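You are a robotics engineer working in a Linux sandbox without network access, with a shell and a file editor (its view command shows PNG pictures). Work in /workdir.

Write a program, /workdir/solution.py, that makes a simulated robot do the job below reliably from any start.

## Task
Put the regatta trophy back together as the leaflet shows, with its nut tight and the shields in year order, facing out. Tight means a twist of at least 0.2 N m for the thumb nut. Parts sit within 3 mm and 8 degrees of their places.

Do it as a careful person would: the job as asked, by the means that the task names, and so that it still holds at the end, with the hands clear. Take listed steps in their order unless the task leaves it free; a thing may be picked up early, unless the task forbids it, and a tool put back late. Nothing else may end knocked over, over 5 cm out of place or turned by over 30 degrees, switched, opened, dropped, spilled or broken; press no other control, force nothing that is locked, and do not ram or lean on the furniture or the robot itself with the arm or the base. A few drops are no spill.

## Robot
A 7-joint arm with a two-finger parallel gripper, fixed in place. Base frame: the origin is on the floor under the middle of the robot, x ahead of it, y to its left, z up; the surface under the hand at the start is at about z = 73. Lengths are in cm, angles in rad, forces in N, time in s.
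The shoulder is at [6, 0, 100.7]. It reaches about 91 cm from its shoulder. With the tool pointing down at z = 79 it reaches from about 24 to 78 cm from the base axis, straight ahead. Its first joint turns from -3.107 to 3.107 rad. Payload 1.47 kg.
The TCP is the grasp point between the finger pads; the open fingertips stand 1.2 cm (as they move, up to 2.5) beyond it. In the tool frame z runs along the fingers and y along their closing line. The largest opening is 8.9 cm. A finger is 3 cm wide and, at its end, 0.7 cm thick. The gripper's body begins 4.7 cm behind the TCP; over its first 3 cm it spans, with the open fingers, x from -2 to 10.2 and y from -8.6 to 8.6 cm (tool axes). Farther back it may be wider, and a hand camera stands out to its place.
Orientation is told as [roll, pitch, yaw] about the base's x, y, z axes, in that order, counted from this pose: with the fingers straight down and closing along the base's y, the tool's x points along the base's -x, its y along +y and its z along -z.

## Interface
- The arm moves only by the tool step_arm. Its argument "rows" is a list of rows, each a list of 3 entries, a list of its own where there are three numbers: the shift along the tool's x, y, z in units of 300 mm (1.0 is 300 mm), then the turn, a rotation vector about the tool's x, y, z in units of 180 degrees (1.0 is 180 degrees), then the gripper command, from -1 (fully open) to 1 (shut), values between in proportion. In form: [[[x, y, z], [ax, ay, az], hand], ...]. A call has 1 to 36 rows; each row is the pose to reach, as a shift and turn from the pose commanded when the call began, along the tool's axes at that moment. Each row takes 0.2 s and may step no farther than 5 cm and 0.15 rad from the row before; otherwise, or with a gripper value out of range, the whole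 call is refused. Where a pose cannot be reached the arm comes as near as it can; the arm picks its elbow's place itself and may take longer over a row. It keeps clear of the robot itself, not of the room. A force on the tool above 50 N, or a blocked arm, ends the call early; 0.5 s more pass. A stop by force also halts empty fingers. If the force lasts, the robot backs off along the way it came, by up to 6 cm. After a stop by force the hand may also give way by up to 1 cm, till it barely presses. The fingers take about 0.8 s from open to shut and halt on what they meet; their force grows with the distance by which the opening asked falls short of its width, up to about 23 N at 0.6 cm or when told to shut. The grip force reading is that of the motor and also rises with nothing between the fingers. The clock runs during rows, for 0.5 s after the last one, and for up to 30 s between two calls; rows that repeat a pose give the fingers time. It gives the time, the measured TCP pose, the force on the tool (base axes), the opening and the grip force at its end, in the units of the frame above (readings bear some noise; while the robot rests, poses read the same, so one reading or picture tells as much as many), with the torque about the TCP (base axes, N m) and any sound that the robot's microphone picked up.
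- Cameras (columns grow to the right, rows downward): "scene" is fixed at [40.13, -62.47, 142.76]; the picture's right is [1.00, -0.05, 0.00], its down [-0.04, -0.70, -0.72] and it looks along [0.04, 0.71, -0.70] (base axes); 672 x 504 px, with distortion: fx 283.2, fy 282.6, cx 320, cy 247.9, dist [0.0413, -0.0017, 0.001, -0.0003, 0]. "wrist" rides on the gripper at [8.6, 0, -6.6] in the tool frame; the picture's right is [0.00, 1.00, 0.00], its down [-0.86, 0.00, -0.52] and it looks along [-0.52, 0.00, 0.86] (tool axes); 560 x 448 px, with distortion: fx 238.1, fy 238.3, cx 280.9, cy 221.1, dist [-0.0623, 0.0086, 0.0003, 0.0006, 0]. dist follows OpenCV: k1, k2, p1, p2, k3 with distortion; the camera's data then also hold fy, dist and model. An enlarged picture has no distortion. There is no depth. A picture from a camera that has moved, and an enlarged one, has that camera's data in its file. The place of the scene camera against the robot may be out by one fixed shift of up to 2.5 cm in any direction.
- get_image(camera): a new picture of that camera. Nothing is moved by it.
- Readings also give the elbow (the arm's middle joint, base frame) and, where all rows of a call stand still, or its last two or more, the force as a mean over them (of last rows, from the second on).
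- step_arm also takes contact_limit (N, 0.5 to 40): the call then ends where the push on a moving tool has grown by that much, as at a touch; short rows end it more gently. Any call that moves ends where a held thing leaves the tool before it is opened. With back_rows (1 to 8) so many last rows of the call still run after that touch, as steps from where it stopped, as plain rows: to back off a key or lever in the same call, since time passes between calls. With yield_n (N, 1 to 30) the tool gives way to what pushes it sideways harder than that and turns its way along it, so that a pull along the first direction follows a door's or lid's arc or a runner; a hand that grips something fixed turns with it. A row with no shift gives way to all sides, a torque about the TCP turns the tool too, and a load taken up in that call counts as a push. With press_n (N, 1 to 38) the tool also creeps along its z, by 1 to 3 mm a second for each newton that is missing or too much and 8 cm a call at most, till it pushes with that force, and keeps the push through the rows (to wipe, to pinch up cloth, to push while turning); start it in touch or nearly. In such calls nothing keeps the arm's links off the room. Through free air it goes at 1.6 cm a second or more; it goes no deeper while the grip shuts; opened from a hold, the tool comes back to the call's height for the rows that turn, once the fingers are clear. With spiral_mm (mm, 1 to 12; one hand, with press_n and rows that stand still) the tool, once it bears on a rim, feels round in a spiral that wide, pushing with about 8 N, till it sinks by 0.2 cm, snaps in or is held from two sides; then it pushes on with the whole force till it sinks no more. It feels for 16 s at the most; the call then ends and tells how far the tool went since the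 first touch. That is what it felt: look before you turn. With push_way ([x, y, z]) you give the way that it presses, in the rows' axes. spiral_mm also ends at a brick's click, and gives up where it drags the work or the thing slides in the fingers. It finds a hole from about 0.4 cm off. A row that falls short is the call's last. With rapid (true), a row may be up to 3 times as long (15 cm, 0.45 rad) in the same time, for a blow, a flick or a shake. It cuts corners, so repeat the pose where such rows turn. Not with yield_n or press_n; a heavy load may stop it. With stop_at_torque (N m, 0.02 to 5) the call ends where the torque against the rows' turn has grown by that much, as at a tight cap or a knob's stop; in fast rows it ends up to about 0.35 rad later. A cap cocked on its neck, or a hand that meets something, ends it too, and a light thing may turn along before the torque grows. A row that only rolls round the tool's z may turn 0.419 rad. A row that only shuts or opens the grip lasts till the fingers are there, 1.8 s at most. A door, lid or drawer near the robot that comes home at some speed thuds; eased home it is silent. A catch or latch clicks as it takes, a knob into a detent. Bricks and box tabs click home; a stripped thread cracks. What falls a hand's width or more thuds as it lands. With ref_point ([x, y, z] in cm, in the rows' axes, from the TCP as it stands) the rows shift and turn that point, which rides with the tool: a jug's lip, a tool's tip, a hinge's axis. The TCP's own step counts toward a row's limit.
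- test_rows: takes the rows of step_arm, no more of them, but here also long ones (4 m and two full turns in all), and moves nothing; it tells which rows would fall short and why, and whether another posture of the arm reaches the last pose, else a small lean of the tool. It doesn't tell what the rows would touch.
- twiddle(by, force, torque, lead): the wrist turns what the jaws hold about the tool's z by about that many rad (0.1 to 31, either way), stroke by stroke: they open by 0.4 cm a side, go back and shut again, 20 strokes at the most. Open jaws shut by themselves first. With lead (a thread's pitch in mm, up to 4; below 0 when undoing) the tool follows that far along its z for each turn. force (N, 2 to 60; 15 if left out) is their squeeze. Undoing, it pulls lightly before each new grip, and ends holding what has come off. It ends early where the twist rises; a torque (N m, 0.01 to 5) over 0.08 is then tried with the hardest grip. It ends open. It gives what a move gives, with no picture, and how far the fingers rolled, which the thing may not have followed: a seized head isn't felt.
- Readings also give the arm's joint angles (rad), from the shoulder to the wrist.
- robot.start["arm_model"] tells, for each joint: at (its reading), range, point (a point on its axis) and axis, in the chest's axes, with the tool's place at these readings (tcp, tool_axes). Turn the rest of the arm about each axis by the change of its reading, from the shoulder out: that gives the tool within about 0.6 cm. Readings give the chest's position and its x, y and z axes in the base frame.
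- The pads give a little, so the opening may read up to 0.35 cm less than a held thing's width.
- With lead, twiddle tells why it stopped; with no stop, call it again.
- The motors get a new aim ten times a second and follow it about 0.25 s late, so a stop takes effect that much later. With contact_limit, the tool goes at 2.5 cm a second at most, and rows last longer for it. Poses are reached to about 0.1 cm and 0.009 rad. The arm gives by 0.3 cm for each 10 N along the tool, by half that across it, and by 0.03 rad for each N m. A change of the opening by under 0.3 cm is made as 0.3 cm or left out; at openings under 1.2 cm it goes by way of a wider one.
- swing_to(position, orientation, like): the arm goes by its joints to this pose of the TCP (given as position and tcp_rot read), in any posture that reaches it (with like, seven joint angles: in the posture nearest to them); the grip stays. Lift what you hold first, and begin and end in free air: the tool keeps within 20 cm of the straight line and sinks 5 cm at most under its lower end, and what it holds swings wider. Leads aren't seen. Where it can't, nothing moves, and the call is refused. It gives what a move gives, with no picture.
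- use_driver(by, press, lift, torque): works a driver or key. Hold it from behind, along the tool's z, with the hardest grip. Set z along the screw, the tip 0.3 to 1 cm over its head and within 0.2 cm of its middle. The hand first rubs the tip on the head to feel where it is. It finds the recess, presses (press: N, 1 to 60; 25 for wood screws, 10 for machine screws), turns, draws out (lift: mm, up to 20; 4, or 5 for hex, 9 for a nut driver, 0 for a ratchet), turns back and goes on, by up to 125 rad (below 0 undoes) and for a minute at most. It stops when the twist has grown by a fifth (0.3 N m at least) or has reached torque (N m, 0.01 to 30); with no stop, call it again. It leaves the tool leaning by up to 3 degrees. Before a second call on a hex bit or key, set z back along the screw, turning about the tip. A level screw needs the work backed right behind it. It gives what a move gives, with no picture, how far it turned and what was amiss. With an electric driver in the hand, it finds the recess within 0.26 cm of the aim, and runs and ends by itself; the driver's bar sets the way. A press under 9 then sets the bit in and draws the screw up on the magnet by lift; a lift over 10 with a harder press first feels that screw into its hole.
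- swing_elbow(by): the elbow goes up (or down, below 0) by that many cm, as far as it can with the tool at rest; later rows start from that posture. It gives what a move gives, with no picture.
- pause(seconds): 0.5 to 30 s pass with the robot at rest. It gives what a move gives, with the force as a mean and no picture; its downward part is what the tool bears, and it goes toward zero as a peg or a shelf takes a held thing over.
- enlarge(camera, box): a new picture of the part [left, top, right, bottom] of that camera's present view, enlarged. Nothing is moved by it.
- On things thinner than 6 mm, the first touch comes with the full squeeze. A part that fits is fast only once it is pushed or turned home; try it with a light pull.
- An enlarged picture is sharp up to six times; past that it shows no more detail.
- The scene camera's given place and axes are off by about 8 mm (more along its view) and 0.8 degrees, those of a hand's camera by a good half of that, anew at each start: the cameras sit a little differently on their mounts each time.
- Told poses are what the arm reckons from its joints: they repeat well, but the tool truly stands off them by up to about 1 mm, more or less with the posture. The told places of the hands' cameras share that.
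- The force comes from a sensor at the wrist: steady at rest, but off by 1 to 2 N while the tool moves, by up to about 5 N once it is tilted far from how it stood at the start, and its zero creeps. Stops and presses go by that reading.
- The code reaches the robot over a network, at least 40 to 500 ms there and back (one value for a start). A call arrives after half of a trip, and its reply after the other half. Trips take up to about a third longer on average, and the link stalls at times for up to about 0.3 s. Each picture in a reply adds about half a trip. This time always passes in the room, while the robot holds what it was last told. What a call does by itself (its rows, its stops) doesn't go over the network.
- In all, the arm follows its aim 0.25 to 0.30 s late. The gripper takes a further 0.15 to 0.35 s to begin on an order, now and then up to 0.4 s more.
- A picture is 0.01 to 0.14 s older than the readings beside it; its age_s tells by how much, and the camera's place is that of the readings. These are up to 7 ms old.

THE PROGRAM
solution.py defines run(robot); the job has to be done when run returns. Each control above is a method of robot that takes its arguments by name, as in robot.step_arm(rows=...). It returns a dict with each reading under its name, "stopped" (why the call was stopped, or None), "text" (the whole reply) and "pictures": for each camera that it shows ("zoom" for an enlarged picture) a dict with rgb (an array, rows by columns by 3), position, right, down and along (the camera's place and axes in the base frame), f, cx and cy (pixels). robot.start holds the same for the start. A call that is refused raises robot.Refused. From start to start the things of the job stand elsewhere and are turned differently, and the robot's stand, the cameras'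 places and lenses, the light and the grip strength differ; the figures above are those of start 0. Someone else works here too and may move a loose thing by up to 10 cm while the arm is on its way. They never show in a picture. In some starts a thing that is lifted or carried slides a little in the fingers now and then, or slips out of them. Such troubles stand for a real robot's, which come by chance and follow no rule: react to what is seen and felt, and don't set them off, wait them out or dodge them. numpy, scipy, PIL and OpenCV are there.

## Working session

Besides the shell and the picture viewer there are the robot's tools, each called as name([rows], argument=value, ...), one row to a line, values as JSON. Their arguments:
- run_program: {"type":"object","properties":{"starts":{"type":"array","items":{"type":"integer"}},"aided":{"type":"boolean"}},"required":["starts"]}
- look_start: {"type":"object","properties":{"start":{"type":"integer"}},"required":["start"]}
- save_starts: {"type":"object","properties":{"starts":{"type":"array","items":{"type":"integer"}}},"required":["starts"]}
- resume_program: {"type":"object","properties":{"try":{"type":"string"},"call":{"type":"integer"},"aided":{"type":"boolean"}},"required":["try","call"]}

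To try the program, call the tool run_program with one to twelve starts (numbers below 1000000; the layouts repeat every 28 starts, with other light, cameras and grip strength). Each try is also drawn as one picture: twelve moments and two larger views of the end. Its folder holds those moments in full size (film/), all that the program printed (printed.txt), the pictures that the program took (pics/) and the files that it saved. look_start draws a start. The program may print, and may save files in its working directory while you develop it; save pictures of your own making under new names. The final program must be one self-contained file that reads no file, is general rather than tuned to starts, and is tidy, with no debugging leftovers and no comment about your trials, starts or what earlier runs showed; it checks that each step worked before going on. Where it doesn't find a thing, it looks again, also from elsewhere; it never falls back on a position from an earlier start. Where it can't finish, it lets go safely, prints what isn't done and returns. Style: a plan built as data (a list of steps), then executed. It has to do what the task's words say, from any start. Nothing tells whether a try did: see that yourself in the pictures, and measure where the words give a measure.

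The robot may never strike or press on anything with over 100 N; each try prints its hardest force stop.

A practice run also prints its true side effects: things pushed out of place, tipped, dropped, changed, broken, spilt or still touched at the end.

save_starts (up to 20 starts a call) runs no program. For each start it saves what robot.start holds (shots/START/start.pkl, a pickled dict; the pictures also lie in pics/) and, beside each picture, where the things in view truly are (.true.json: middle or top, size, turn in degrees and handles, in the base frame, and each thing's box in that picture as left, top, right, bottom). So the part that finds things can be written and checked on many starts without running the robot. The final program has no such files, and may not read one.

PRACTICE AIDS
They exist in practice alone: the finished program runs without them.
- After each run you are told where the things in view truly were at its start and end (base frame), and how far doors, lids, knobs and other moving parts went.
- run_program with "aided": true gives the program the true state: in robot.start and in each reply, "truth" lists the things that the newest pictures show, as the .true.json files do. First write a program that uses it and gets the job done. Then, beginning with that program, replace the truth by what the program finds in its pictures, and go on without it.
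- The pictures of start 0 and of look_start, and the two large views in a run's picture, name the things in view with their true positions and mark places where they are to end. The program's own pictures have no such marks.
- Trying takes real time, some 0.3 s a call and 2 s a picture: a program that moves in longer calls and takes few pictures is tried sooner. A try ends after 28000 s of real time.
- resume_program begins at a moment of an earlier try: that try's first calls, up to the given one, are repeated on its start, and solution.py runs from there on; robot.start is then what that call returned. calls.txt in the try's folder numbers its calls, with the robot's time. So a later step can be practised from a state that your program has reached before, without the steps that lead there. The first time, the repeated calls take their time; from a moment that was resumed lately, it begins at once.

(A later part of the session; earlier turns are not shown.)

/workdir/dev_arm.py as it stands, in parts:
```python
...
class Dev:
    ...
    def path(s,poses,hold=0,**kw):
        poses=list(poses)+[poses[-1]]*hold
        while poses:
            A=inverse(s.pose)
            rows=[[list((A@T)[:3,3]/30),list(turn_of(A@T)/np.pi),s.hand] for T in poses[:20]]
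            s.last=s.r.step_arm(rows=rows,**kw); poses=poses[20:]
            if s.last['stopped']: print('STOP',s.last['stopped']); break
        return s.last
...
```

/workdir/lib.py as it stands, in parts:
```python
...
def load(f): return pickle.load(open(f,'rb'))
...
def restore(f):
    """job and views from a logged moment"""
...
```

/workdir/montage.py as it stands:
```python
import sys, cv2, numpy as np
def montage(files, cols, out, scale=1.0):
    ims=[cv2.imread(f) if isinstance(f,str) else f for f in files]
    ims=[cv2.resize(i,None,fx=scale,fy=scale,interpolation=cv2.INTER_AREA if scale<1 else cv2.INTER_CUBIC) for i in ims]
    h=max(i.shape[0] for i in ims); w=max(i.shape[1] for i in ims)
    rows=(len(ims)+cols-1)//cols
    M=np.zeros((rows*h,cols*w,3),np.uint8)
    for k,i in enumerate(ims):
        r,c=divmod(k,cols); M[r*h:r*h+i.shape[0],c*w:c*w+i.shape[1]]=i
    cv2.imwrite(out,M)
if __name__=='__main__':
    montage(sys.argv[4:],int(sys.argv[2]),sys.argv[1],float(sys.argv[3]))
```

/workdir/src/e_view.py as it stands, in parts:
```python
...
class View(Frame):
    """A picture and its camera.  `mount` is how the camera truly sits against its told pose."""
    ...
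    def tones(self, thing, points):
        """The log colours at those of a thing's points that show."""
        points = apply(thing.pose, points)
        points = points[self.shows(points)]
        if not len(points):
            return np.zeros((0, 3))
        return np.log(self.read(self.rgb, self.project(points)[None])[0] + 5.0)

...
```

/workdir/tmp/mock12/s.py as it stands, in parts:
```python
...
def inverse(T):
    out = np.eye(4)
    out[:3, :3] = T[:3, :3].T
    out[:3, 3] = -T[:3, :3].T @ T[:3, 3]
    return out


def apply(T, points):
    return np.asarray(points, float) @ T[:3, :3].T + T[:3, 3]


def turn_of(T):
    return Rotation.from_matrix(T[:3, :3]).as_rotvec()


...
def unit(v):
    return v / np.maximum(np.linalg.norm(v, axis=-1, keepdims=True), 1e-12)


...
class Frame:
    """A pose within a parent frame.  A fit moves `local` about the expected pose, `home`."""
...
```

```bash
cd /workdir && cat mock.py t7.py t9.py t10.py t11.py t12.py t13.py; ls runs | tail -20
```

```text
"""crude stand-in for the robot: python mock.py layout [name:rest ...] (drops in flight), [move:name]"""
import sys, os
from lib import *
from t7 import setup
COL={'plinth':(70,35,25),'leaflet':(220,215,200),'block':(190,140,80),'strip':(190,140,80),'hull':(225,220,210),'sea disc':(35,110,100),'round tier':(45,40,36),'bell foot':(200,180,155),
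 'column':(50,58,105),'thumb nut':(200,143,52),'rudder':(200,143,52),'mainsail':(230,225,210),'jib':(150,30,30),'red shield':(160,47,28),'white shield':(220,183,152),'blue shield':(65,65,105),'yellow shield':(210,142,17),'green shield':(75,103,41)}
FACES={}
def faces(shape):
    if shape not in FACES:
        out=[]
        for pts in shape.corners:
            h=ConvexHull(pts); out.append((pts,h.simplices,h.equations[:,:3]))
        FACES[shape]=out
    return FACES[shape]
MARKS={'plinth':[oblong(4.2*i,-4.5,1.24,0.36,3.4) for i in range(-2,3)],'hull':[oblong(x,0,a,b,2.6) for x,a,b in((-6.0,0.85,0.26),(-2.9,0.76,0.26),(0,0.48,0.48),(7.6,0.85,0.26))],'leaflet':[apply(SHEET,oblong(12.6,4.75,6.5,3.4,0))]}
class Mock(FakeRobot):
    def __init__(s,layout,events=(),seed=0):
        super().__init__(layout); job,_=setup(layout); s.w=job.things; s.L=job.arm.linkage; s.T=job.arm.hand.pose; s.q=job.arm.angles; s.width=8.89; s.held=None; s.t=0
        s.rng=np.random.default_rng(seed); s.on_tool=job.eye.on_tool; s.err=pose((0.3,-0.3,0.5),(0.005,-0.004,0.006)); s.events=list(events); s.hand=Frame(s.T); s.pic0=s.start['pictures']['wrist']
        for sh,slot in zip(job.scout.shields,s.rng.permutation(5)): sh.put(STRIP_SLOTS[slot]@(HALF_TURN if s.rng.random()<0.5 else np.eye(4)),s.w['strip'])
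    def rep(s,stopped=None):
        s.hand.put(s.T); s.t+=1
        return dict(clock=s.t,position=list(s.T[:3,3].round(2)),tcp_rot=list(Rotation.from_matrix((s.T@DOWNWARD)[:3,:3]).as_euler('xyz')),width=s.width,stopped=stopped,text='',ft_force=[0,0,0],**{'joint angles':list(s.q)})
    def go(s,T):
        s.T=T; s.hand.put(T); q=s.L.solve(T,s.q[2],s.q); s.q=s.q if q is None else q
    def swing_to(s,position,orientation,like):
        T=pose(position); T[:3,:3]=Rotation.from_euler('xyz',orientation).as_matrix(); s.q=np.array(like); s.go(T@DOWNWARD)
        for e in s.events[:1]:
            if e[0]=='move' and np.linalg.norm(s.w[e[1]].middle-s.T[:3,3])<e[2]:
                t=s.w[e[1]]; t.put(pose((*e[3],0))@t.pose); s.events.pop(0); print('## moved',e)
            if e[0]=='drop' and s.held and s.held.name==e[1]:
                p=s.held; s.held=None; s.width=0; s.events.pop(0); rest=p.kind.rests[e[2]]
                for _ in range(500):
                    T=upright(*(s.T[:2,3]+s.rng.uniform(-9,9,2)),TABLE,s.rng.uniform(0,6.3))@rest
                    if all(distance_between(o.shape,o.pose,p.shape,T,2)>0.3 for o in s.w.values() if o is not p) and not any(o.shape.hides(T[None,:3,3],T[:3,3]+50*UP).any() for o in []): break
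                p.put(T); print('## dropped',e,T[:3,3]); return s.rep('the held thing left the tool')
        return s.rep()
    def low(s):
        pts=[apply(s.T,fingers(round(s.width,1)).vertices)]+([s.held.corners] if s.held else []); z=np.vstack(pts)[:,2].min()-TABLE
        if s.held and s.held.name=='thumb nut' and np.linalg.norm(s.held.pose[:2,3]-apply(s.w['plinth'].pose,(0,0.7,0))[:2])<1: z=s.held.pose[2,3]-TABLE-13.9
        return z
    def step_arm(s,rows,contact_limit=None,**k):
        assert 1<=len(rows)<=36; T0=s.T; prev=np.zeros(6)
        for sh,tu,g in rows:
            cur=np.r_[np.array(sh)*30,np.array(tu)*np.pi]; assert np.linalg.norm((cur-prev)[:3])<=5 and np.linalg.norm((cur-prev)[3:])<=0.15 and -1<=g<=1; prev=cur
        s.go(T0@pose(cur[:3],cur[3:])); stopped=None
        if s.low()<-0.03 and cur.any(): stopped='force'; s.go(raised(s.T,-s.low()))
        want=0.07+4.44*(1-g)
        if g==1 and not s.held:
            best=None
            for p in s.w.values():
                if not p.kind.grips: continue
                q=np.vstack([p.shape.points*f+p.shape.corners[-1].mean(0)*(1-f) for f in (1,0.8,0.6,0.4)]); q=apply(inverse(s.T)@p.pose,q); tip=fingertips(max(s.width-1.4,0.3))
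                q=q[(abs(q[:,0])<1.6)&(abs(q[:,1])<s.width/2+0.1)&(q[:,2]<tip)&(q[:,2]>tip-3.9)]
                if len(q) and (best is None or len(q)>len(best[1])): best=p,q
            s.width=0
            if best: s.held=best[0]; s.width=round(float(np.ptp(best[1][:,1])),2); s.held.put(pose((0,-(best[1][:,1].max()+best[1][:,1].min())/2,0))@inverse(s.T)@s.held.pose,s.hand)
        elif g<1:
            s.width=min(want,8.89)
            if s.held: s.release()
        return s.rep(stopped)
    def release(s):
        p,s.held=s.held,None; T=p.pose; p.put(T)
        seats=[(s.w[st.base],st.seat) for st in PLAN if st.part==p.name]+[(s.w['strip'],x) for x in STRIP_SLOTS]+[(s.w['block'],x[1]) for x in RIG.values()]
        for b,seat in seats:
            D=inverse(b.pose@seat)@T
            if np.hypot(*D[:2,3])<0.4 and abs(D[2,3])<3 and D[2,2]>0.98:
                print('## seated',p.name,D[:3,3].round(2)); p.put(seat@(HALF_TURN if D[0,0]<0 else np.eye(4)),b); return
        print('## put down',p.name,T[:3,3].round(1),T[2,:3].round(2),round(p.corners[:,2].min()-TABLE,2))
    def twiddle(s,**k):
        if not s.held: s.step_arm([[[0,0,0],[0,0,0],1]])
        s.release(); s.width=3.3; return s.rep('the twist at the wrist rose to the torque asked for')
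    def render(s,f,cx,cy):
        told=s.T@s.on_tool; cam=told@s.err; back=inverse(cam); im=np.zeros((896,1120,3),np.uint8); im[:]=(130,90,55); items=[]; light=unit(np.array([0.3,0.5,0.8]))
        def px(P):
            q=apply(back,P); return (((q[...,:2]/np.maximum(q[...,2:],0.5)*f+(cx,cy))*2+0.5).clip(-2e4,2e4)*16).round().astype(np.int32)
        for name,shape,T,col in [(t.name,t.shape,t.pose,COL[t.name]) for t in s.w.values()]+[('f',fingers(round(s.width,1)),s.T,(25,25,25))]:
            for k,(pts,simp,nor) in enumerate(faces(shape)):
                P=apply(T,pts); key=P[:,2].min()+0.01*P[:,2].max()
                if name=='plinth' and k: key=P[:,2].min()-0.1
                if 'shield' in name or name in RIG: key=T[2,3]+0.1-(2 if P[:,2].max()<T[2,3]+0.05 and s.w[name] is not s.held and T[2,2]>0.9 else 0)*5
                if name=='f': key=300
                items.append((key,name,k,P,simp,nor@T[:3,:3].T,col,T))
        for _,name,k,P,simp,nor,col,T in sorted(items,key=lambda i:i[0]):
            if apply(back,P)[:,2].max()<1: continue
            Q=px(P)
            for tri,n in zip(simp,nor):
                if n@(cam[:3,3]-P[tri[0]])>0: cv2.fillConvexPoly(im,Q[tri],[c*(0.62+0.38*n@light) for c in col],cv2.LINE_8,4)
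            if k==0:
                kind=s.w[name].kind if name!='f' else None; marks=MARKS.get(name,[])
                if kind and kind.round:
                    top=kind.shape.vertices[:,2].max(); e=apply(inverse(T),cam[:3,3])[2]; marks=[circle(0.33 if 'nut' in name else 0.62,top if e>top else 0)]
                if 'shield' in name and apply(inverse(T),cam[:3,3])[1]<0: marks=[np.array([(x,-0.2,1.8),(x+0.2,-0.2,1.8),(x+0.2,-0.2,2.5),(x,-0.2,2.5)]) for x in (-0.9,-0.4,0.1,0.6)]
                for m in marks: cv2.fillConvexPoly(im,px(apply(T,m)),(8,8,8) if sum(col)>200 or name=='plinth' else (120,80,50),cv2.LINE_8,4)
        im=cv2.resize(im,(560,448),interpolation=cv2.INTER_AREA)
        return dict(rgb=im,position=told[:3,3],right=told[:3,0],down=told[:3,1],along=told[:3,2],f=f,cx=cx,cy=cy)
    def get_image(s,camera): p=s.pic0; return dict(stopped=None,text='',pictures={'wrist':s.render(p['f'],p['cx'],p['cy'])})
    def enlarge(s,camera,box):
        p=s.pic0; k=560/(box[2]-box[0]); return dict(stopped=None,text='',pictures={'zoom':s.render(p['f']*k,(p['cx']-box[0])*k,(p['cy']-box[1])*k)})
if __name__=='__main__':
    g={}; src=''.join(open(f).read() for f in sorted(glob.glob('/workdir/src/[a-z]_*.py')))+open('/workdir/dev_log.py').read()
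    layout=int(sys.argv[1]); ev=eval(sys.argv[2]) if len(sys.argv)>2 else []; m=Mock(layout,ev)
    d=f'/workdir/tmp/mock{layout}'; os.system(f'rm -rf {d}; mkdir -p {d}'); os.chdir(d); open('s.py','w').write(src); exec(compile(src,d+'/s.py','exec'),g)
    g['run'](m)
    for st in PLAN:
        p=m.w[st.part]
        if p.parent is not m.w[st.base] or not (p.kind.round or gap_between(p.local,st.seat)[1]<0.1): print('## WRONG',st.part)
from lib import *
def setup(s):
    tr,raw=truth_of(s); job=Job(FakeRobot(s)); th=job.things
    if 'leaflet' not in tr:
        y=-np.pi/4 if tr['plinth'][1,3]>0 else -np.pi/2; tr['leaflet']=upright(*tr['plinth'][:3,3],y)@upright(0,21)
    miss=[n for n in LOOSE if n not in tr]
    for n in LOOSE: th[n].put(tr.get(n,upright(-50,-50,TABLE))); job.scout.enter(th[n])
    job.scout.furniture.put(np.eye(4),th['leaflet']); job.arm.bounds[1:]=[job.scout.furniture]
    return job,miss
if __name__=='__main__':
  for s in range(int(sys.argv[1]),28,2):
    job,miss=setup(s); out=[]; t0=time.time(); rng=np.random.default_rng(s)
    for sh,slot in zip(job.scout.shields,rng.permutation(5)): sh.put(STRIP_SLOTS[slot]@(HALF_TURN if rng.random()<0.5 else np.eye(4)),job.things['strip'])
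    for step in PLAN:
        part=job.things[step.part]; base=job.things[step.base]
        if step.part not in miss:
          try:
            grip,st=job.choose_grip(step); word=''
            for k,spots in enumerate(job.spots(step)):
                for least in GAPS:
                    c,pl,spot=job.best_spot(part,spots,grip.tool,grip.width,least)
                    if pl: break
                if pl: break
            gp=job.arm.clearance(st.tool,opening(grip.width),skip=part,most=1.0)
            out.append(f"{step.part[:3]} {st.cost:.1f}/{c:.1f}"+(f" TIER{k}" if k else '')+(' TIGHT' if least<0 or gp<0.2 else '')+(f' short{spot.short:.1f}' if spot.short else '')+(' EDGE' if grip.cost==1 else ''))
          except Trouble as e: out.append(f'{step.part[:3]} NONE')
        part.put(step.seat,base)
    print(s,miss or '',' '.join(out),round(time.time()-t0),flush=True)
from t7 import *
def why(arm,T,width,part):
    if awkwardness(T)==np.inf: return 'awk'
    out=[]
    for nm,sh,sp in (('G',GRIPPER,0.5),('F',fingers(round(width,1)),0)):
        for t in arm.bounds+arm.things:
            if t is not part:
                d=distance_between(sh,T,t.shape,t.pose,2)-sp
                if d<0.2: out.append(f'{nm}:{t.name}{d:.1f}')
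    for r in (0,4.5):
        e=[]
        for sw in (0,0.4,-0.4,0.8,-0.8):
            q=arm.linkage.solve(raised(T,r),sw); e.append((arm.linkage.ease(q),q))
        b=max(e,key=lambda x:x[0]); out.append(f'ease{b[0]:.2f}'+(f'(el{b[1][3]:.2f} wr{b[1][5]:.2f} cl{arm.clearance(raised(T,r),width,None,b[1],part):.1f})' if b[1] is not None else ''))
    return ' '.join(out)
if __name__=='__main__':
  for a in sys.argv[1:]:
    s,name=a.split(':'); job,_=setup(int(s)); print('==',a)
    for step in PLAN:
        part=job.things[step.part]; base=job.things[step.base]
        if step.part==name: break
        part.put(step.seat,base)
    for i,g in enumerate(part.kind.grips):
        if g.cost>0: continue
        print(i,'lean',round(np.degrees(np.arcsin(g.tool[0,2]))),'cam',np.sign(g.tool[0,0]),'| pick',why(job.arm,part.pose@g.tool,opening(g.width),part),'| place',why(job.arm,base.pose@step.seat@g.tool,opening(g.width),part))
from lib import *
run=int(sys.argv[1])
for d in sorted(glob.glob(f'runs/{run:03d}_start*')):
    s=int(d.split('_start')[1])
    for f in sorted(glob.glob(d+'/*_held_*.pkl')):
        job,vs=restore(f); p=job.arm.load
        if p.kind.round or p.name=='hull': continue
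        tr=[x for x in vs[0].truth or [] if p.name.split()[-1] in x['name']]
        if not tr: continue
        x=min(tr,key=lambda x:np.linalg.norm(np.array(x['centre'])-p.middle)); R=job.arm.hand.pose[:3,:3]
        fitted=(np.array(x['centre'])-p.middle)@R; tf=np.degrees(np.arccos(min(1,p.pose[2,2])))
        h=job.hold.local; job.hold.local=np.eye(4); nominal=(np.array(x['centre'])-p.middle)@R; tn=np.degrees(np.arccos(min(1,p.pose[2,2])))
        if abs(x['tilt']-tn)>2.5 or abs(x['tilt']-tf)>2.5 or np.linalg.norm(fitted-nominal)>0.25: print(s,os.path.basename(f),'true tilt',x['tilt'],'nominal',round(tn),nominal.round(2),'fitted',round(tf),fitted.round(2),h[:3,3].round(2),np.degrees(turn_of(h)).round(1))
print(x)
from lib import *
def pads(width): return Shape(fingers(width).corners[:2],spacing=0.15)
def offs(views,w,on_tool):
    t=Thing('f',Kind(pads(w)))
    for v in views: v.put(on_tool); v.hand=v.things=()
    fit([(v,t) for v in views],{t:(0.1,0.3,0.1,0.002,0.002,0.002)},(0.3,0.2,0.15,0.1,0.08,0.05,0.05))
    return t.local[:3,3],support(views,[t])
def nominal(d):
    f=sorted(glob.glob(d+'/*_rank_hull.pkl'))[0]; job,vs=restore(f); on=inverse(vs[0].hand[0][1])@vs[0].local
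    return on,vs
if __name__=='__main__':
  for d in sorted(glob.glob('runs/017_start*')):
    on,vs=nominal(d); print(d,'sweep',*offs(vs,8.9,on)); out=[]
    for f in sorted(glob.glob(d+'/*_conf_*.pkl')):
        w=load(f)['views'][-1][2] if load(f)['views'] else 0
        if 1.6<w<1.9: out.append(offs(restore(f)[1][-1:],w,on)[0][1])
    print('    ',np.round(out,2))
from t11 import *
HELD=(0.06,0.02,0.06,0.005,0.008,0.008)
for s in map(int,sys.argv[1:]):
    d=f'runs/017_start{s}'; on,vs=nominal(d); ys=[]
    for f in sorted(glob.glob(d+'/*_conf_*.pkl'))[:12]:
        w=load(f)['views'][-1][2] if load(f)['views'] else 0
        if 1.6<w<1.9: ys.append(offs(restore(f)[1][-1:],w,on)[0][1])
    on=pose((0,-np.median(ys),0))@on; prev=None
    for f in sorted(glob.glob(d+'/*_held_*.pkl')):
        job,vs=restore(f); p=job.arm.load; v=vs[0]; hold=job.hold; hand=job.arm.hand
        if p.kind.round or p.name=='hull': continue
        hand.put(v.local@inverse(on)); v.hand=[(v.hand[0][0],hand.pose)]
        n=int(os.path.basename(f)[:3]); g=glob.glob(d+f'/{n-1:03d}_conf_{p.name.split()[0]}.pkl')
        if g:
            j2,v2=restore(g[0]); D=inverse(v2[-1].local@inverse(on))@j2.things[p.name].pose@inverse(p.local); home=pose((D[0,3],0,D[2,3]),(0,turn_of(D)[1],0))
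        elif v.focal[0]<450 and 'shield' in p.name: continue
        down=-hand.pose[2,:3]*(1,0,1); row=[]
        for sl in np.arange(0,1.3,0.15):
            hold.put(pose(sl*down)@home,hand); fit([(v,p)],{hold:HELD},FINE[1:]); row.append(v.support(p,True))
            if sl==0: d0=inverse(hold.home)@hold.local; s0=v.support(p)
        rot=[]
        for t in (-0.2,-0.1,-0.05,0.05,0.1,0.2):
          for sl in (0,0.3,0.6):
            hold.put(pose(sl*down,(0,t,0))@home,hand); fit([(v,p)],{hold:HELD},FINE[1:]); rot.append(v.support(p,True))
        print(s,os.path.basename(f)[:-4].ljust(18),int(v.focal[0]),'lean',round(np.degrees(np.arcsin(hand.pose[2,0]))),f'{s0:.2f}',(np.array(row)*100).astype(int),'rot',int(max(rot)*100),d0[:3,3].round(2),np.degrees(turn_of(d0)).round(1))
from lib import *
def meas(v,sh):
    sight=unit(apply(inverse(sh.pose),v.eye)-sh.shape.middle); side=np.sign(sight[1])
    pts=np.array([(x,0.2*side,z) for x in np.linspace(-1.1,1.1,45) for z in (1.9,2.1,2.3)])
    P=apply(sh.pose,pts)
    if not v.shows(P,sh).all(): return None
    t=np.log(v.read(v.rgb.astype(np.float32),v.project(P)[None])[0]+5.0).reshape(45,3,3)
    g=t[...,:2].mean(2); d=np.abs(g[3:]-g[:-3])
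    pl=v.hue(sh,np.array([(x,0.23*side,z) for x in np.linspace(-0.9,0.9,15) for z in (1.1,1.3,1.5)]))
    return f'{abs(sight[1]):.2f}|{g.std():.3f} {np.median(d):.3f} '+('' if pl is None else f'({pl[0]:.1f},{pl[1]:.1f})')
for d in sorted(glob.glob('runs/017_start*')):
    for f in sorted(glob.glob(d+'/*_conf_strip.pkl'))[:2]+sorted(glob.glob(d+'/*_conf_plinth.pkl'))[-1:]+sorted(glob.glob(d+'/*_rank_blue.pkl'))[-1:]:
        job,vs=restore(f)
        if 'rank' in f: job.scout.refit(vs,job.scout.shields[2])
        for v in vs: print(f[9:],' '.join(str(meas(v,sh)).ljust(28) for sh in job.scout.shields))
015_start122
015_start123
015_start124
015_start125
015_start127
015_start131
015_start135
015_start139
016_start0
016_start10
016_start12
016_start13
016_start4
016_start9
017_start0
017_start10
017_start12
017_start13
017_start4
017_start9
```

View /workdir/start0/pics/000_scene.png

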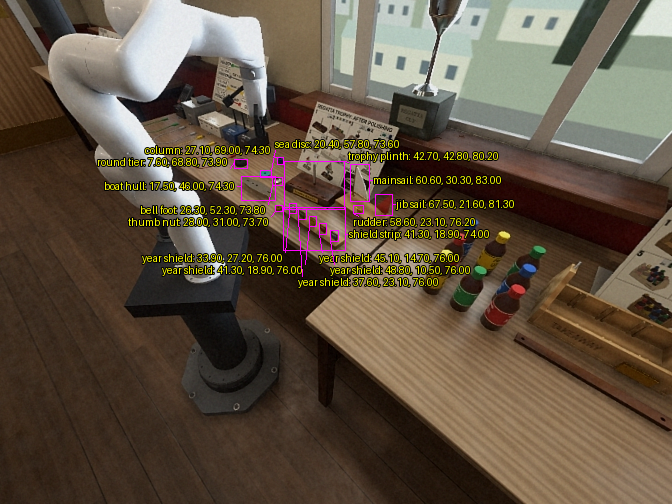

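```bash
cd /workdir && cp -r src old/src_run017 && grep -h -B2 -A1 "slipped\|left the tool" runs/01[67]_start*/printed.txt | cut -c1-170 | head -60; grep -h "face" runs/017_start*/printed.txt | cut -c1-150 | head -64
```

```text
  016_held_blue c 75 [0.9] [-0.05 -0.04  0.05] [ 0.2  0.2 -0.4] w0.4 true-off [-0. -0.  0.]
  spot plinth [ 0.  -4.5  3.4] 1.0 short 0.0 lean 34 cost 0.89 rise 6.0 [ 1.1  0.4  0.   2.  -0.7  1.1  2.2]
    swing_to c 76 [50.51, 11.14, 89.08] [-0.1, -0.8, 0.0] w 0.0  the held thing left the tool; the commanded pose is now the measured o 
the blue shield has slipped out of the fingers; trying again
  017_rank_blue c 85 [0.84] [((0.84), 47.5, 5.5, 73.2, (-0.0), None), ((0.84), 47.5, 5.5, 73.2, (-0.0), None), ((0.66), 47.8, 30.9, 76.6, (-0.0), None)] true-off [-0.1 -0
--
  106_conf_thumb c 384 [0.9]  true-off [ 0.   0.  -0.2]
  107_conf_thumb c 387 [0.95]  true-off [ 0.1  0.  -0.2]
    step_arm c 389 [-4.33, 59.82, 80.5] [-0.3, 0.8, -0.9] w 0.0  stopped in row 6: the held thing left the tool; the commanded pose is  
the thumb nut has slipped out of the fingers; trying again
  108_rank_thumb c 399 [0.87] [((0.87), -4.6, 55.9, 74.4, (-1.0), None), ((0.79), -4.6, 55.9, 73.0, (1.0), None), ((0.49), -0.6, 82.0, 74.4, (-1.0), None)] true-off [ 0. 
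   face [-11.2   0.1   2. ] [([0.15, -0.17], 0.2), ([0.53, -1.35], 0.067)]
   face [-5.6 -0.1  2. ] [([-0.27, -0.88], 0.207), ([0.53, -1.48], 0.066)]
   face [-0.   0.1  2. ] [([0.36, -2.06], 0.241), ([0.51, -1.47], 0.062)]
   face [5.6 0.  2. ] [([1.05, -0.52], 0.176), ([0.49, -1.35], 0.062)]
   face [11.2  0.   2. ] [([0.02, 0.34], 0.152), ([0.45, -1.19], 0.063)]
   face [-8.5 -4.6  3.4] [([1.32, -0.3], 0.145)]
   face [-4.2 -4.5  3.4] [([0.1, -0.15], 0.373)]
   face [ 0.  -4.5  3.4] [([-0.21, 0.49], 0.359)]
   face [ 4.2 -4.5  3.4] [([0.32, -2.2], 0.332)]
   face [ 8.4 -4.5  3.4] [([-0.57, -0.75], 0.275)]
   face [-11.2   0.1   2. ] [([0.17, -0.16], 0.249), ([0.64, -1.63], 0.058)]
   face [-5.6 -0.1  2. ] [([-0.23, -0.8], 0.244), ([0.65, -1.75], 0.058)]
   face [0.  0.1 2. ] [([0.36, -1.92], 0.255), ([0.61, -1.66], 0.063)]
   face [5.6 0.1 2. ] [([1.16, -0.42], 0.246), ([0.61, -1.66], 0.062)]
   face [11.2  0.1  2. ] [([0.04, 0.41], 0.261), ([0.52, -1.19], 0.056)]
   face [-8.4 -4.6  3.4] [None]
   face [-4.2 -4.5  3.4] [([0.12, -0.1], 0.256)]
   face [ 0.  -4.5  3.4] [([0.03, 0.52], 0.218)]
   face [ 4.2 -4.5  3.4] [([0.37, -2.22], 0.152)]
   face [ 8.4 -4.6  3.4] [([-0.48, -0.88], 0.246)]
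   face [-11.2  -0.1   2. ] [([0.25, -0.22], 0.051), ([0.63, -1.63], 0.066)]
   face [-5.6  0.   2. ] [([0.15, -0.71], 0.002), ([0.63, -1.7], 0.063)]
   face [-0.   0.1  2. ] [([0.4, -1.14], 0.05), ([0.61, -1.66], 0.063)]
   face [5.6 0.  2. ] [([0.93, -0.47], -0.163), ([0.62, -1.71], 0.064)]
   face [11.2  0.1  2. ] [([0.26, 0.07], -0.03), ([0.59, -1.42], 0.064)]
   face [-8.4 -4.6  3.4] [([0.65, -1.41], -0.069)]
   face [-4.2 -4.5  3.4] [([0.16, -0.14], 0.317)]
   face [ 0.  -4.5  3.4] [([-0.19, 0.52], 0.164)]
   face [ 4.2 -4.6  3.4] [([0.39, -1.98], -0.256)]
   face [ 8.4 -4.5  3.4] [([-0.78, -0.94], 0.233)]
   face [-11.2  -0.    2. ] [([0.63, -1.61], -0.063), ([0.06, 0.38], -0.434)]
   face [-5.6  0.1  2. ] [([0.6, -1.66], -0.06), ([1.11, -0.42], -0.4)]
   face [-0. -0.  2.] [([0.61, -1.7], -0.06), ([0.38, -1.96], -0.436)]
   face [5.6 0.1 2. ] [([0.59, -1.57], -0.067), ([-0.25, -0.85], -0.343)]
   face [11.2 -0.   2. ] [([0.59, -1.37], -0.064), ([0.17, -0.16], -0.566)]
   face [47.5  5.5 73.3] [([-0.44, 0.6], -0.48), ([-0.35, 0.56], -0.388)]
   face [-5.6  0.   2. ] [None]
   face [11.2  0.   2. ] [None]
   face [47.5  5.5 73.2] [None]
   face [0. 0. 2.] [None]
   face [5.6 0.  2. ] [None]
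   face [-11.2   0.1   2. ] [([0.54, -1.41], -0.067), ([0.06, 0.26], -0.175)]
   face [-5.6  0.1  2. ] [([0.57, -1.74], -0.062), ([1.02, -0.57], -0.135)]
   face [0.  0.1 2. ] [([0.55, -1.62], -0.064), ([0.35, -2.17], -0.123)]
   face [ 5.6 -0.   2. ] [([0.58, -1.77], -0.058), ([-0.29, -0.9], -0.166)]
   face [11.2 -0.1  2. ] [([0.6, -1.75], -0.063), ([0.14, -0.22], -0.107)]
   face [-8.4 -4.5  3.4] [([1.62, -0.3], 0.15)]
   face [-4.2 -4.5  3.4] [([0.13, -0.2], 0.202)]
   face [-0.  -4.6  3.4] [([-0.49, 0.52], 0.289)]
   face [ 4.2 -4.5  3.4] [([0.35, -2.58], 0.163)]
   face [ 8.4 -4.6  3.4] [([-0.84, -1.01], 0.215)]
   face [-11.2  -0.1   2. ] [([0.2, -0.25], 0.115), ([0.66, -1.75], 0.064)]
   face [-5.6  0.1  2. ] [([0.12, -0.83], 0.07), ([0.66, -1.91], 0.067)]
   face [0.  0.1 2. ] [([0.39, -1.5], 0.107), ([0.65, -1.89], 0.055)]
   face [5.6 0.1 2. ] [([0.93, -0.65], 0.08), ([0.66, -1.82], 0.054)]
   face [11.2  0.1  2. ] [([0.25, 0.1], 0.077), ([0.64, -1.7], 0.059)]
   face [-8.4 -4.6  3.4] [([1.68, -0.41], 0.209)]
   face [-4.2 -4.5  3.4] [([0.21, -0.27], 0.39)]
   face [-0.  -4.5  3.4] [([-0.3, 0.48], 0.328)]
   face [ 4.2 -4.5  3.4] [([0.37, -2.58], 0.276)]
   face [ 8.4 -4.5  3.4] [([-0.81, -1.03], 0.289)]
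```

```bash
cd /workdir && cat > t14.py <<'E'
from lib import *
def rows(v,sh):
    sight=unit(apply(inverse(sh.pose),v.eye)-sh.shape.middle); side=np.sign(sight[1])
    rs=[v.tones(sh,[(x,0.23*side,z) for x in np.linspace(-1.1,1.1,31)]) for z in np.arange(1.4,2.95,0.15)]
    s=[r[:,:2].mean(1).std() if len(r)>24 else np.nan for r in rs]
    return abs(sight[1]),np.array(s)
for d in sorted(glob.glob('runs/017_start*')):
    for f in sorted(glob.glob(d+'/*_conf_strip.pkl'))[:2]+sorted(glob.glob(d+'/*_conf_plinth.pkl'))[-1:]:
        job,vs=restore(f)
        for v in vs:
            out=[]
            for sh in job.scout.shields:
                s,r=rows(v,sh); r=r[~np.isnan(r)]
                out.append(f'{s:.2f}|'+(f'{np.sort(r)[-3]:.2f} {r.mean():.2f} n{len(r)}' if len(r)>3 else '-').ljust(14))
            print(f[9:].ljust(30),' '.join(out))
E
python t14.py
```

```text
start0/011_conf_strip.pkl      0.41|0.28 0.13 n11  0.46|0.32 0.18 n11  0.47|0.29 0.13 n11  0.46|0.28 0.16 n11  0.40|0.32 0.22 n11 
start0/012_conf_strip.pkl      0.44|0.01 0.01 n11  0.45|0.01 0.01 n11  0.49|0.01 0.01 n11  0.47|0.01 0.01 n11  0.45|0.01 0.01 n11 
start0/126_conf_plinth.pkl     0.58|0.32 0.18 n11  0.62|0.50 0.20 n11  0.61|0.45 0.25 n11  0.59|0.39 0.18 n11  0.57|0.37 0.21 n11 
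start10/012_conf_strip.pkl     0.41|0.29 0.14 n11  0.46|0.32 0.17 n11  0.45|0.36 0.15 n11  0.45|0.32 0.17 n11  0.40|0.36 0.21 n11 
start10/013_conf_strip.pkl     0.44|0.03 0.02 n11  0.43|0.03 0.03 n11  0.48|0.01 0.01 n11  0.45|0.02 0.02 n11  0.42|0.02 0.02 n11 
start10/125_conf_plinth.pkl    0.25|0.30 0.15 n11  0.28|0.36 0.15 n11  0.28|0.39 0.27 n11  0.29|0.26 0.13 n11  0.29|0.33 0.20 n11 
start12/013_conf_strip.pkl     0.25|0.15 0.08 n11  0.26|0.15 0.11 n11  0.28|0.13 0.08 n11  0.27|0.19 0.17 n11  0.25|0.17 0.16 n11 
start12/014_conf_strip.pkl     0.42|0.01 0.01 n11  0.46|0.01 0.01 n11  0.48|0.01 0.01 n11  0.47|0.01 0.01 n11  0.44|0.02 0.02 n11 
start12/133_conf_plinth.pkl    0.46|0.02 0.02 n11  0.50|0.41 0.16 n11  0.54|0.38 0.21 n11  0.51|0.31 0.11 n11  0.44|0.32 0.19 n11 
start13/012_conf_strip.pkl     0.45|0.02 0.01 n11  0.48|0.02 0.02 n11  0.50|0.03 0.02 n11  0.49|0.01 0.01 n11  0.45|0.02 0.01 n11 
start13/013_conf_strip.pkl     0.41|0.47 0.27 n11  0.48|0.38 0.19 n11  0.47|0.50 0.23 n11  0.47|0.44 0.22 n11  0.40|0.55 0.28 n11 
start13/019_conf_plinth.pkl    0.14|-              0.17|-              0.70|-              0.15|-              0.17|-             
start4/013_conf_strip.pkl      0.45|0.02 0.01 n11  0.48|0.01 0.01 n11  0.50|0.01 0.01 n11  0.48|0.03 0.02 n11  0.44|0.01 0.01 n11 
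start4/014_conf_strip.pkl      0.45|0.26 0.17 n11  0.48|0.21 0.13 n11  0.50|0.18 0.08 n11  0.46|0.25 0.17 n11  0.41|0.19 0.09 n11 
start4/131_conf_plinth.pkl     0.45|0.24 0.15 n11  0.48|0.27 0.12 n11  0.46|0.39 0.20 n11  0.47|0.25 0.12 n11  0.46|0.33 0.17 n11 
start9/012_conf_strip.pkl      0.26|0.18 0.10 n11  0.27|0.20 0.13 n11  0.28|0.19 0.10 n11  0.29|0.20 0.12 n11  0.26|0.21 0.13 n11 
start9/013_conf_strip.pkl      0.42|0.03 0.02 n11  0.48|0.03 0.02 n11  0.49|0.07 0.06 n11  0.47|0.04 0.04 n11  0.44|0.04 0.03 n11 
start9/158_conf_plinth.pkl     0.42|0.31 0.17 n11  0.44|0.49 0.21 n11  0.47|0.46 0.25 n11  0.45|0.41 0.18 n11  0.44|0.36 0.22 n11 
```

```bash
cd /workdir && cat > t14.py <<'E'
from lib import *
from scipy.signal import detrend
def rows(v,sh):
    sight=unit(apply(inverse(sh.pose),v.eye)-sh.shape.middle); side=np.sign(sight[1])
    rs=[v.tones(sh,[(x,0.2*side,z) for x in np.linspace(-1.1,1.1,31)]) for z in np.arange(1.4,2.95,0.15)]
    s=[detrend(r[:,:2].mean(1)).std() if len(r)>24 else np.nan for r in rs]
    return abs(sight[1]),np.array(s)
for d in sorted(glob.glob('runs/017_start*')):
    for f in sorted(glob.glob(d+'/*_conf_strip.pkl'))[:2]+sorted(glob.glob(d+'/*_conf_plinth.pkl'))[-1:]:
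        job,vs=restore(f)
        for v in vs:
            out=[]
            for sh in job.scout.shields:
                s,r=rows(v,sh); r=r[~np.isnan(r)]
                out.append(f'{s:.2f}|'+(f'{np.sort(r)[-3]:.2f} {r.mean():.2f} n{len(r)}' if len(r)>3 else '-').ljust(14))
            print(f[9:].ljust(30),' '.join(out))
E
python t14.py
```

```text
start0/011_conf_strip.pkl      0.41|0.27 0.12 n11  0.46|0.29 0.16 n11  0.47|0.27 0.13 n11  0.46|0.28 0.15 n11  0.40|0.31 0.18 n11 
start0/012_conf_strip.pkl      0.44|0.01 0.01 n11  0.45|0.01 0.01 n11  0.49|0.01 0.01 n11  0.47|0.01 0.01 n11  0.45|0.01 0.01 n11 
start0/126_conf_plinth.pkl     0.58|0.30 0.17 n11  0.62|0.43 0.19 n11  0.61|0.41 0.24 n11  0.59|0.40 0.18 n11  0.57|0.37 0.20 n11 
start10/012_conf_strip.pkl     0.41|0.31 0.13 n11  0.46|0.32 0.16 n11  0.45|0.35 0.14 n11  0.45|0.32 0.17 n11  0.40|0.37 0.20 n11 
start10/013_conf_strip.pkl     0.44|0.02 0.01 n11  0.43|0.01 0.01 n11  0.48|0.01 0.01 n11  0.45|0.01 0.01 n11  0.42|0.02 0.01 n11 
start10/125_conf_plinth.pkl    0.25|0.36 0.17 n11  0.28|0.34 0.15 n11  0.28|0.40 0.25 n11  0.29|0.26 0.14 n11  0.29|0.34 0.20 n11 
start12/013_conf_strip.pkl     0.25|0.15 0.07 n11  0.26|0.15 0.10 n11  0.28|0.15 0.07 n11  0.27|0.15 0.12 n11  0.25|0.17 0.12 n11 
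start12/014_conf_strip.pkl     0.42|0.01 0.01 n11  0.46|0.01 0.01 n11  0.48|0.01 0.01 n11  0.47|0.01 0.01 n11  0.44|0.01 0.01 n11 
start12/133_conf_plinth.pkl    0.46|0.02 0.02 n11  0.50|0.39 0.15 n11  0.54|0.34 0.20 n11  0.51|0.27 0.10 n11  0.44|0.34 0.19 n11 
start13/012_conf_strip.pkl     0.45|0.01 0.01 n11  0.48|0.02 0.01 n11  0.50|0.01 0.01 n11  0.49|0.01 0.01 n11  0.45|0.01 0.01 n11 
start13/013_conf_strip.pkl     0.41|0.47 0.25 n11  0.48|0.40 0.19 n11  0.47|0.49 0.23 n11  0.47|0.40 0.20 n11  0.40|0.51 0.26 n11 
start13/019_conf_plinth.pkl    0.14|-              0.17|-              0.70|-              0.15|-              0.17|-             
start4/013_conf_strip.pkl      0.45|0.01 0.01 n11  0.48|0.01 0.01 n11  0.50|0.01 0.01 n11  0.48|0.01 0.01 n11  0.44|0.01 0.01 n11 
start4/014_conf_strip.pkl      0.45|0.27 0.16 n11  0.48|0.22 0.12 n11  0.50|0.18 0.08 n11  0.46|0.25 0.15 n11  0.41|0.18 0.09 n11 
start4/131_conf_plinth.pkl     0.45|0.24 0.15 n11  0.48|0.31 0.12 n11  0.46|0.36 0.19 n11  0.47|0.25 0.11 n11  0.46|0.31 0.17 n11 
start9/012_conf_strip.pkl      0.26|0.19 0.09 n11  0.27|0.21 0.12 n11  0.28|0.20 0.09 n11  0.29|0.21 0.12 n11  0.26|0.21 0.13 n11 
start9/013_conf_strip.pkl      0.42|0.03 0.02 n11  0.48|0.02 0.02 n11  0.49|0.03 0.02 n11  0.47|0.03 0.03 n11  0.44|0.03 0.03 n11 
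start9/158_conf_plinth.pkl     0.42|0.32 0.19 n11  0.44|0.47 0.20 n11  0.47|0.43 0.23 n11  0.45|0.39 0.17 n11  0.44|0.40 0.21 n11 
```

```bash
cd /workdir && cat > t15.py <<'E'
from lib import *
fs=sorted(glob.glob('runs/017_start10/*.pkl')); first=None
for f in fs[12:44]:
    d=load(f)
    for p,h,w,_ in d['views']:
        v=View(p,Frame()); on=inverse(h)@v.local
        if first is None: first=on
        D=on@inverse(first); print(os.path.basename(f)[:-4].ljust(18),h[:3,3].round(1),D[:3,3].round(2),np.degrees(turn_of(D)).round(2),d['angles'].round(1))
E
python t15.py; sed -n 20,30p runs/017_start10/calls.txt | cut -c1-200
```

```text
013_conf_strip     [ 41.9 -42.1  94.4] [-0.  0.  0.] [0. 0. 0.] [-0.8  0.4 -0.   1.5 -0.1  1.3 -0.7]
014_conf_blue      [ 38.2 -52.4  83.4] [ 0.21 -0.04  0.02] [ 0.03 -0.22  0.07] [-0.9  0.5 -0.1  2.  -1.   0.4  1.6]
014_conf_blue      [ 38.2 -52.4  83.4] [ 0.21 -0.04  0.02] [ 0.03 -0.22  0.09] [-0.9  0.5 -0.1  2.  -1.   0.4  1.6]
015_conf_blue      [ 38.2 -52.5  78.8] [0.24 0.   0.05] [-0.04 -0.21  0.07] [-0.9  0.6 -0.1  1.9 -1.1  0.4  1.8]
016_held_blue      [ 38.2 -52.5  83.4] [ 0.24 -0.04  0.04] [ 0.03 -0.11  0.1 ] [-0.9  0.5 -0.1  2.  -1.   0.4  1.6]
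017_conf_plinth    [ 64.5 -23.1  86.3] [ 0.1  -0.08 -0.04] [-0.09 -0.03  0.03] [-0.6  0.9 -0.   1.1  0.6  1.4 -2.1]
018_held_blue      [ 64.5 -23.1  86.3] [ 0.1  -0.08 -0.04] [-0.09 -0.03  0.03] [-0.6  0.9 -0.   1.1  0.6  1.4 -2.1]
019_conf_plinth    [ 64.5 -23.2  82.3] [ 0.13 -0.03 -0.03] [-0.1  -0.05 -0.04] [-0.6  0.9 -0.   1.2  0.6  1.4 -2.1]
020_held_blue      [ 64.5 -23.2  82.3] [ 0.13 -0.03 -0.03] [-0.1  -0.05 -0.04] [-0.6  0.9 -0.   1.2  0.6  1.4 -2.1]
021_conf_blue      [ 64.8 -23.   86.1] [ 0.15 -0.13 -0.04] [-0.02 -0.03 -0.03] [-0.6  0.9  0.   1.1  0.6  1.5 -2.1]
022_conf_white     [ 40.6 -30.8  83. ] [ 0.16 -0.01 -0.04] [ 0.05 -0.15  0.06] [-0.7  0.2  0.   2.2  0.   0.7  0.9]
022_conf_white     [ 40.6 -30.8  83. ] [ 0.16 -0.01 -0.04] [ 0.06 -0.14  0.05] [-0.7  0.2  0.   2.2  0.   0.7  0.9]
023_conf_white     [ 40.5 -30.7  78.6] [ 0.12 -0.03 -0.04] [ 0.03 -0.13  0.05] [-0.7  0.3 -0.   2.3 -0.   0.6  1. ]
024_held_white     [ 40.6 -30.6  83.1] [ 0.15 -0.   -0.06] [ 0.06 -0.22  0.04] [-0.7  0.2 -0.   2.3 -0.   0.7  1. ]
025_conf_plinth    [ 63.9 -27.   84.4] [ 0.01 -0.09 -0.03] [-0.16 -0.06  0.05] [-0.4  0.7  0.   1.4 -0.   1.1 -1.8]
026_held_white     [ 63.9 -27.   84.4] [ 0.01 -0.09 -0.03] [-0.16 -0.06  0.05] [-0.4  0.7  0.   1.4 -0.   1.1 -1.8]
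027_conf_plinth    [ 63.9 -27.   81.9] [ 0.   -0.09 -0.03] [-0.08 -0.06  0.07] [-0.5  0.7  0.   1.4  0.   1.  -1.8]
028_held_white     [ 63.9 -27.   81.9] [ 0.   -0.09 -0.03] [-0.08 -0.06  0.07] [-0.5  0.7  0.   1.4  0.   1.  -1.8]
029_conf_white     [ 63.8 -26.8  84.4] [ 0.02 -0.07 -0.02] [-0.18 -0.02  0.06] [-0.5  0.7  0.   1.4 -0.   1.  -1.8]
030_conf_red       [ 38.8 -47.4  83.1] [ 0.14 -0.02 -0.04] [ 0.01 -0.18  0.01] [-0.9  0.5 -0.   1.8  0.   0.9  0.7]
030_conf_red       [ 38.8 -47.4  83.1] [ 0.14 -0.02 -0.04] [ 0.01 -0.18  0.01] [-0.9  0.5 -0.   1.8  0.   0.9  0.7]
031_conf_red       [ 38.8 -47.3  78.6] [ 0.14 -0.04 -0.05] [ 0.05 -0.12  0.07] [-0.9  0.6 -0.   1.8  0.   0.8  0.7]
032_held_red       [ 38.7 -47.3  83. ] [ 0.14  0.   -0.06] [ 0.06 -0.23  0.06] [-0.9  0.5 -0.   1.8  0.   0.9  0.7]
033_conf_plinth    [ 63.  -31.1  84.1] [ 0.02 -0.06 -0.01] [-0.17 -0.07  0.04] [-0.5  0.7  0.   1.3 -0.   1.1 -1.9]
034_held_red       [ 63.  -31.1  84.1] [ 0.02 -0.06 -0.01] [-0.17 -0.07  0.04] [-0.5  0.7  0.   1.3 -0.   1.1 -1.9]
035_conf_plinth    [ 63.1 -31.1  81.8] [ 0.   -0.08 -0.03] [-0.09 -0.06  0.01] [-0.5  0.8  0.   1.4 -0.   1.  -1.9]
036_held_red       [ 63.1 -31.1  81.8] [ 0.   -0.08 -0.03] [-0.09 -0.06  0.01] [-0.5  0.8  0.   1.4 -0.   1.  -1.9]
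037_conf_red       [ 63.2 -31.2  84.2] [-0.02 -0.09 -0.01] [-0.13 -0.07  0.07] [-0.5  0.7  0.   1.3 -0.   1.1 -1.9]
038_conf_yellow    [ 39.4 -41.7  83. ] [ 0.15 -0.01 -0.03] [ 0.08 -0.17  0.05] [-0.9  0.4 -0.   2.  -0.   0.8  0.8]
038_conf_yellow    [ 39.4 -41.7  83. ] [ 0.16 -0.   -0.04] [ 0.08 -0.16  0.05] [-0.9  0.4 -0.   2.  -0.   0.8  0.8]
039_conf_yellow    [ 39.4 -41.7  78.4] [ 0.16  0.   -0.03] [ 0.04 -0.18  0.02] [-0.9  0.5 -0.   2.   0.   0.7  0.8]
040_held_yellow    [ 39.4 -41.8  83. ] [ 0.15  0.   -0.03] [ 0.03 -0.16  0.04] [-0.9  0.4 -0.   2.   0.   0.8  0.8]
041_conf_plinth    [ 65.3 -18.7  84.3] [ 0.03 -0.07 -0.04] [-0.06 -0.07  0.06] [-0.3  0.6  0.   1.5  0.   1.  -1.7]
042_held_yellow    [ 65.3 -18.7  84.3] [ 0.03 -0.07 -0.04] [-0.06 -0.07  0.06] [-0.3  0.6  0.   1.5  0.   1.  -1.7]
043_conf_plinth    [ 65.4 -18.6  81.8] [ 0.02 -0.07 -0.03] [-0.06 -0.1   0.03] [-0.3  0.7  0.   1.5  0.   0.9 -1.7]
044_held_yellow    [ 65.4 -18.6  81.8] [ 0.02 -0.07 -0.03] [-0.06 -0.1   0.03] [-0.3  0.7  0.   1.5  0.   0.9 -1.7]
20 19.6 s get_image
21 20.9 s swing_to
22 21.9 s step_arm
23 22.0 s get_image
24 39.9 s swing_to
25 41.4 s swing_to
26 42.8 s swing_to
27 44.4 s swing_to
28 46.1 s step_arm
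29 46.2 s enlarge
30 48.4 s swing_to
```

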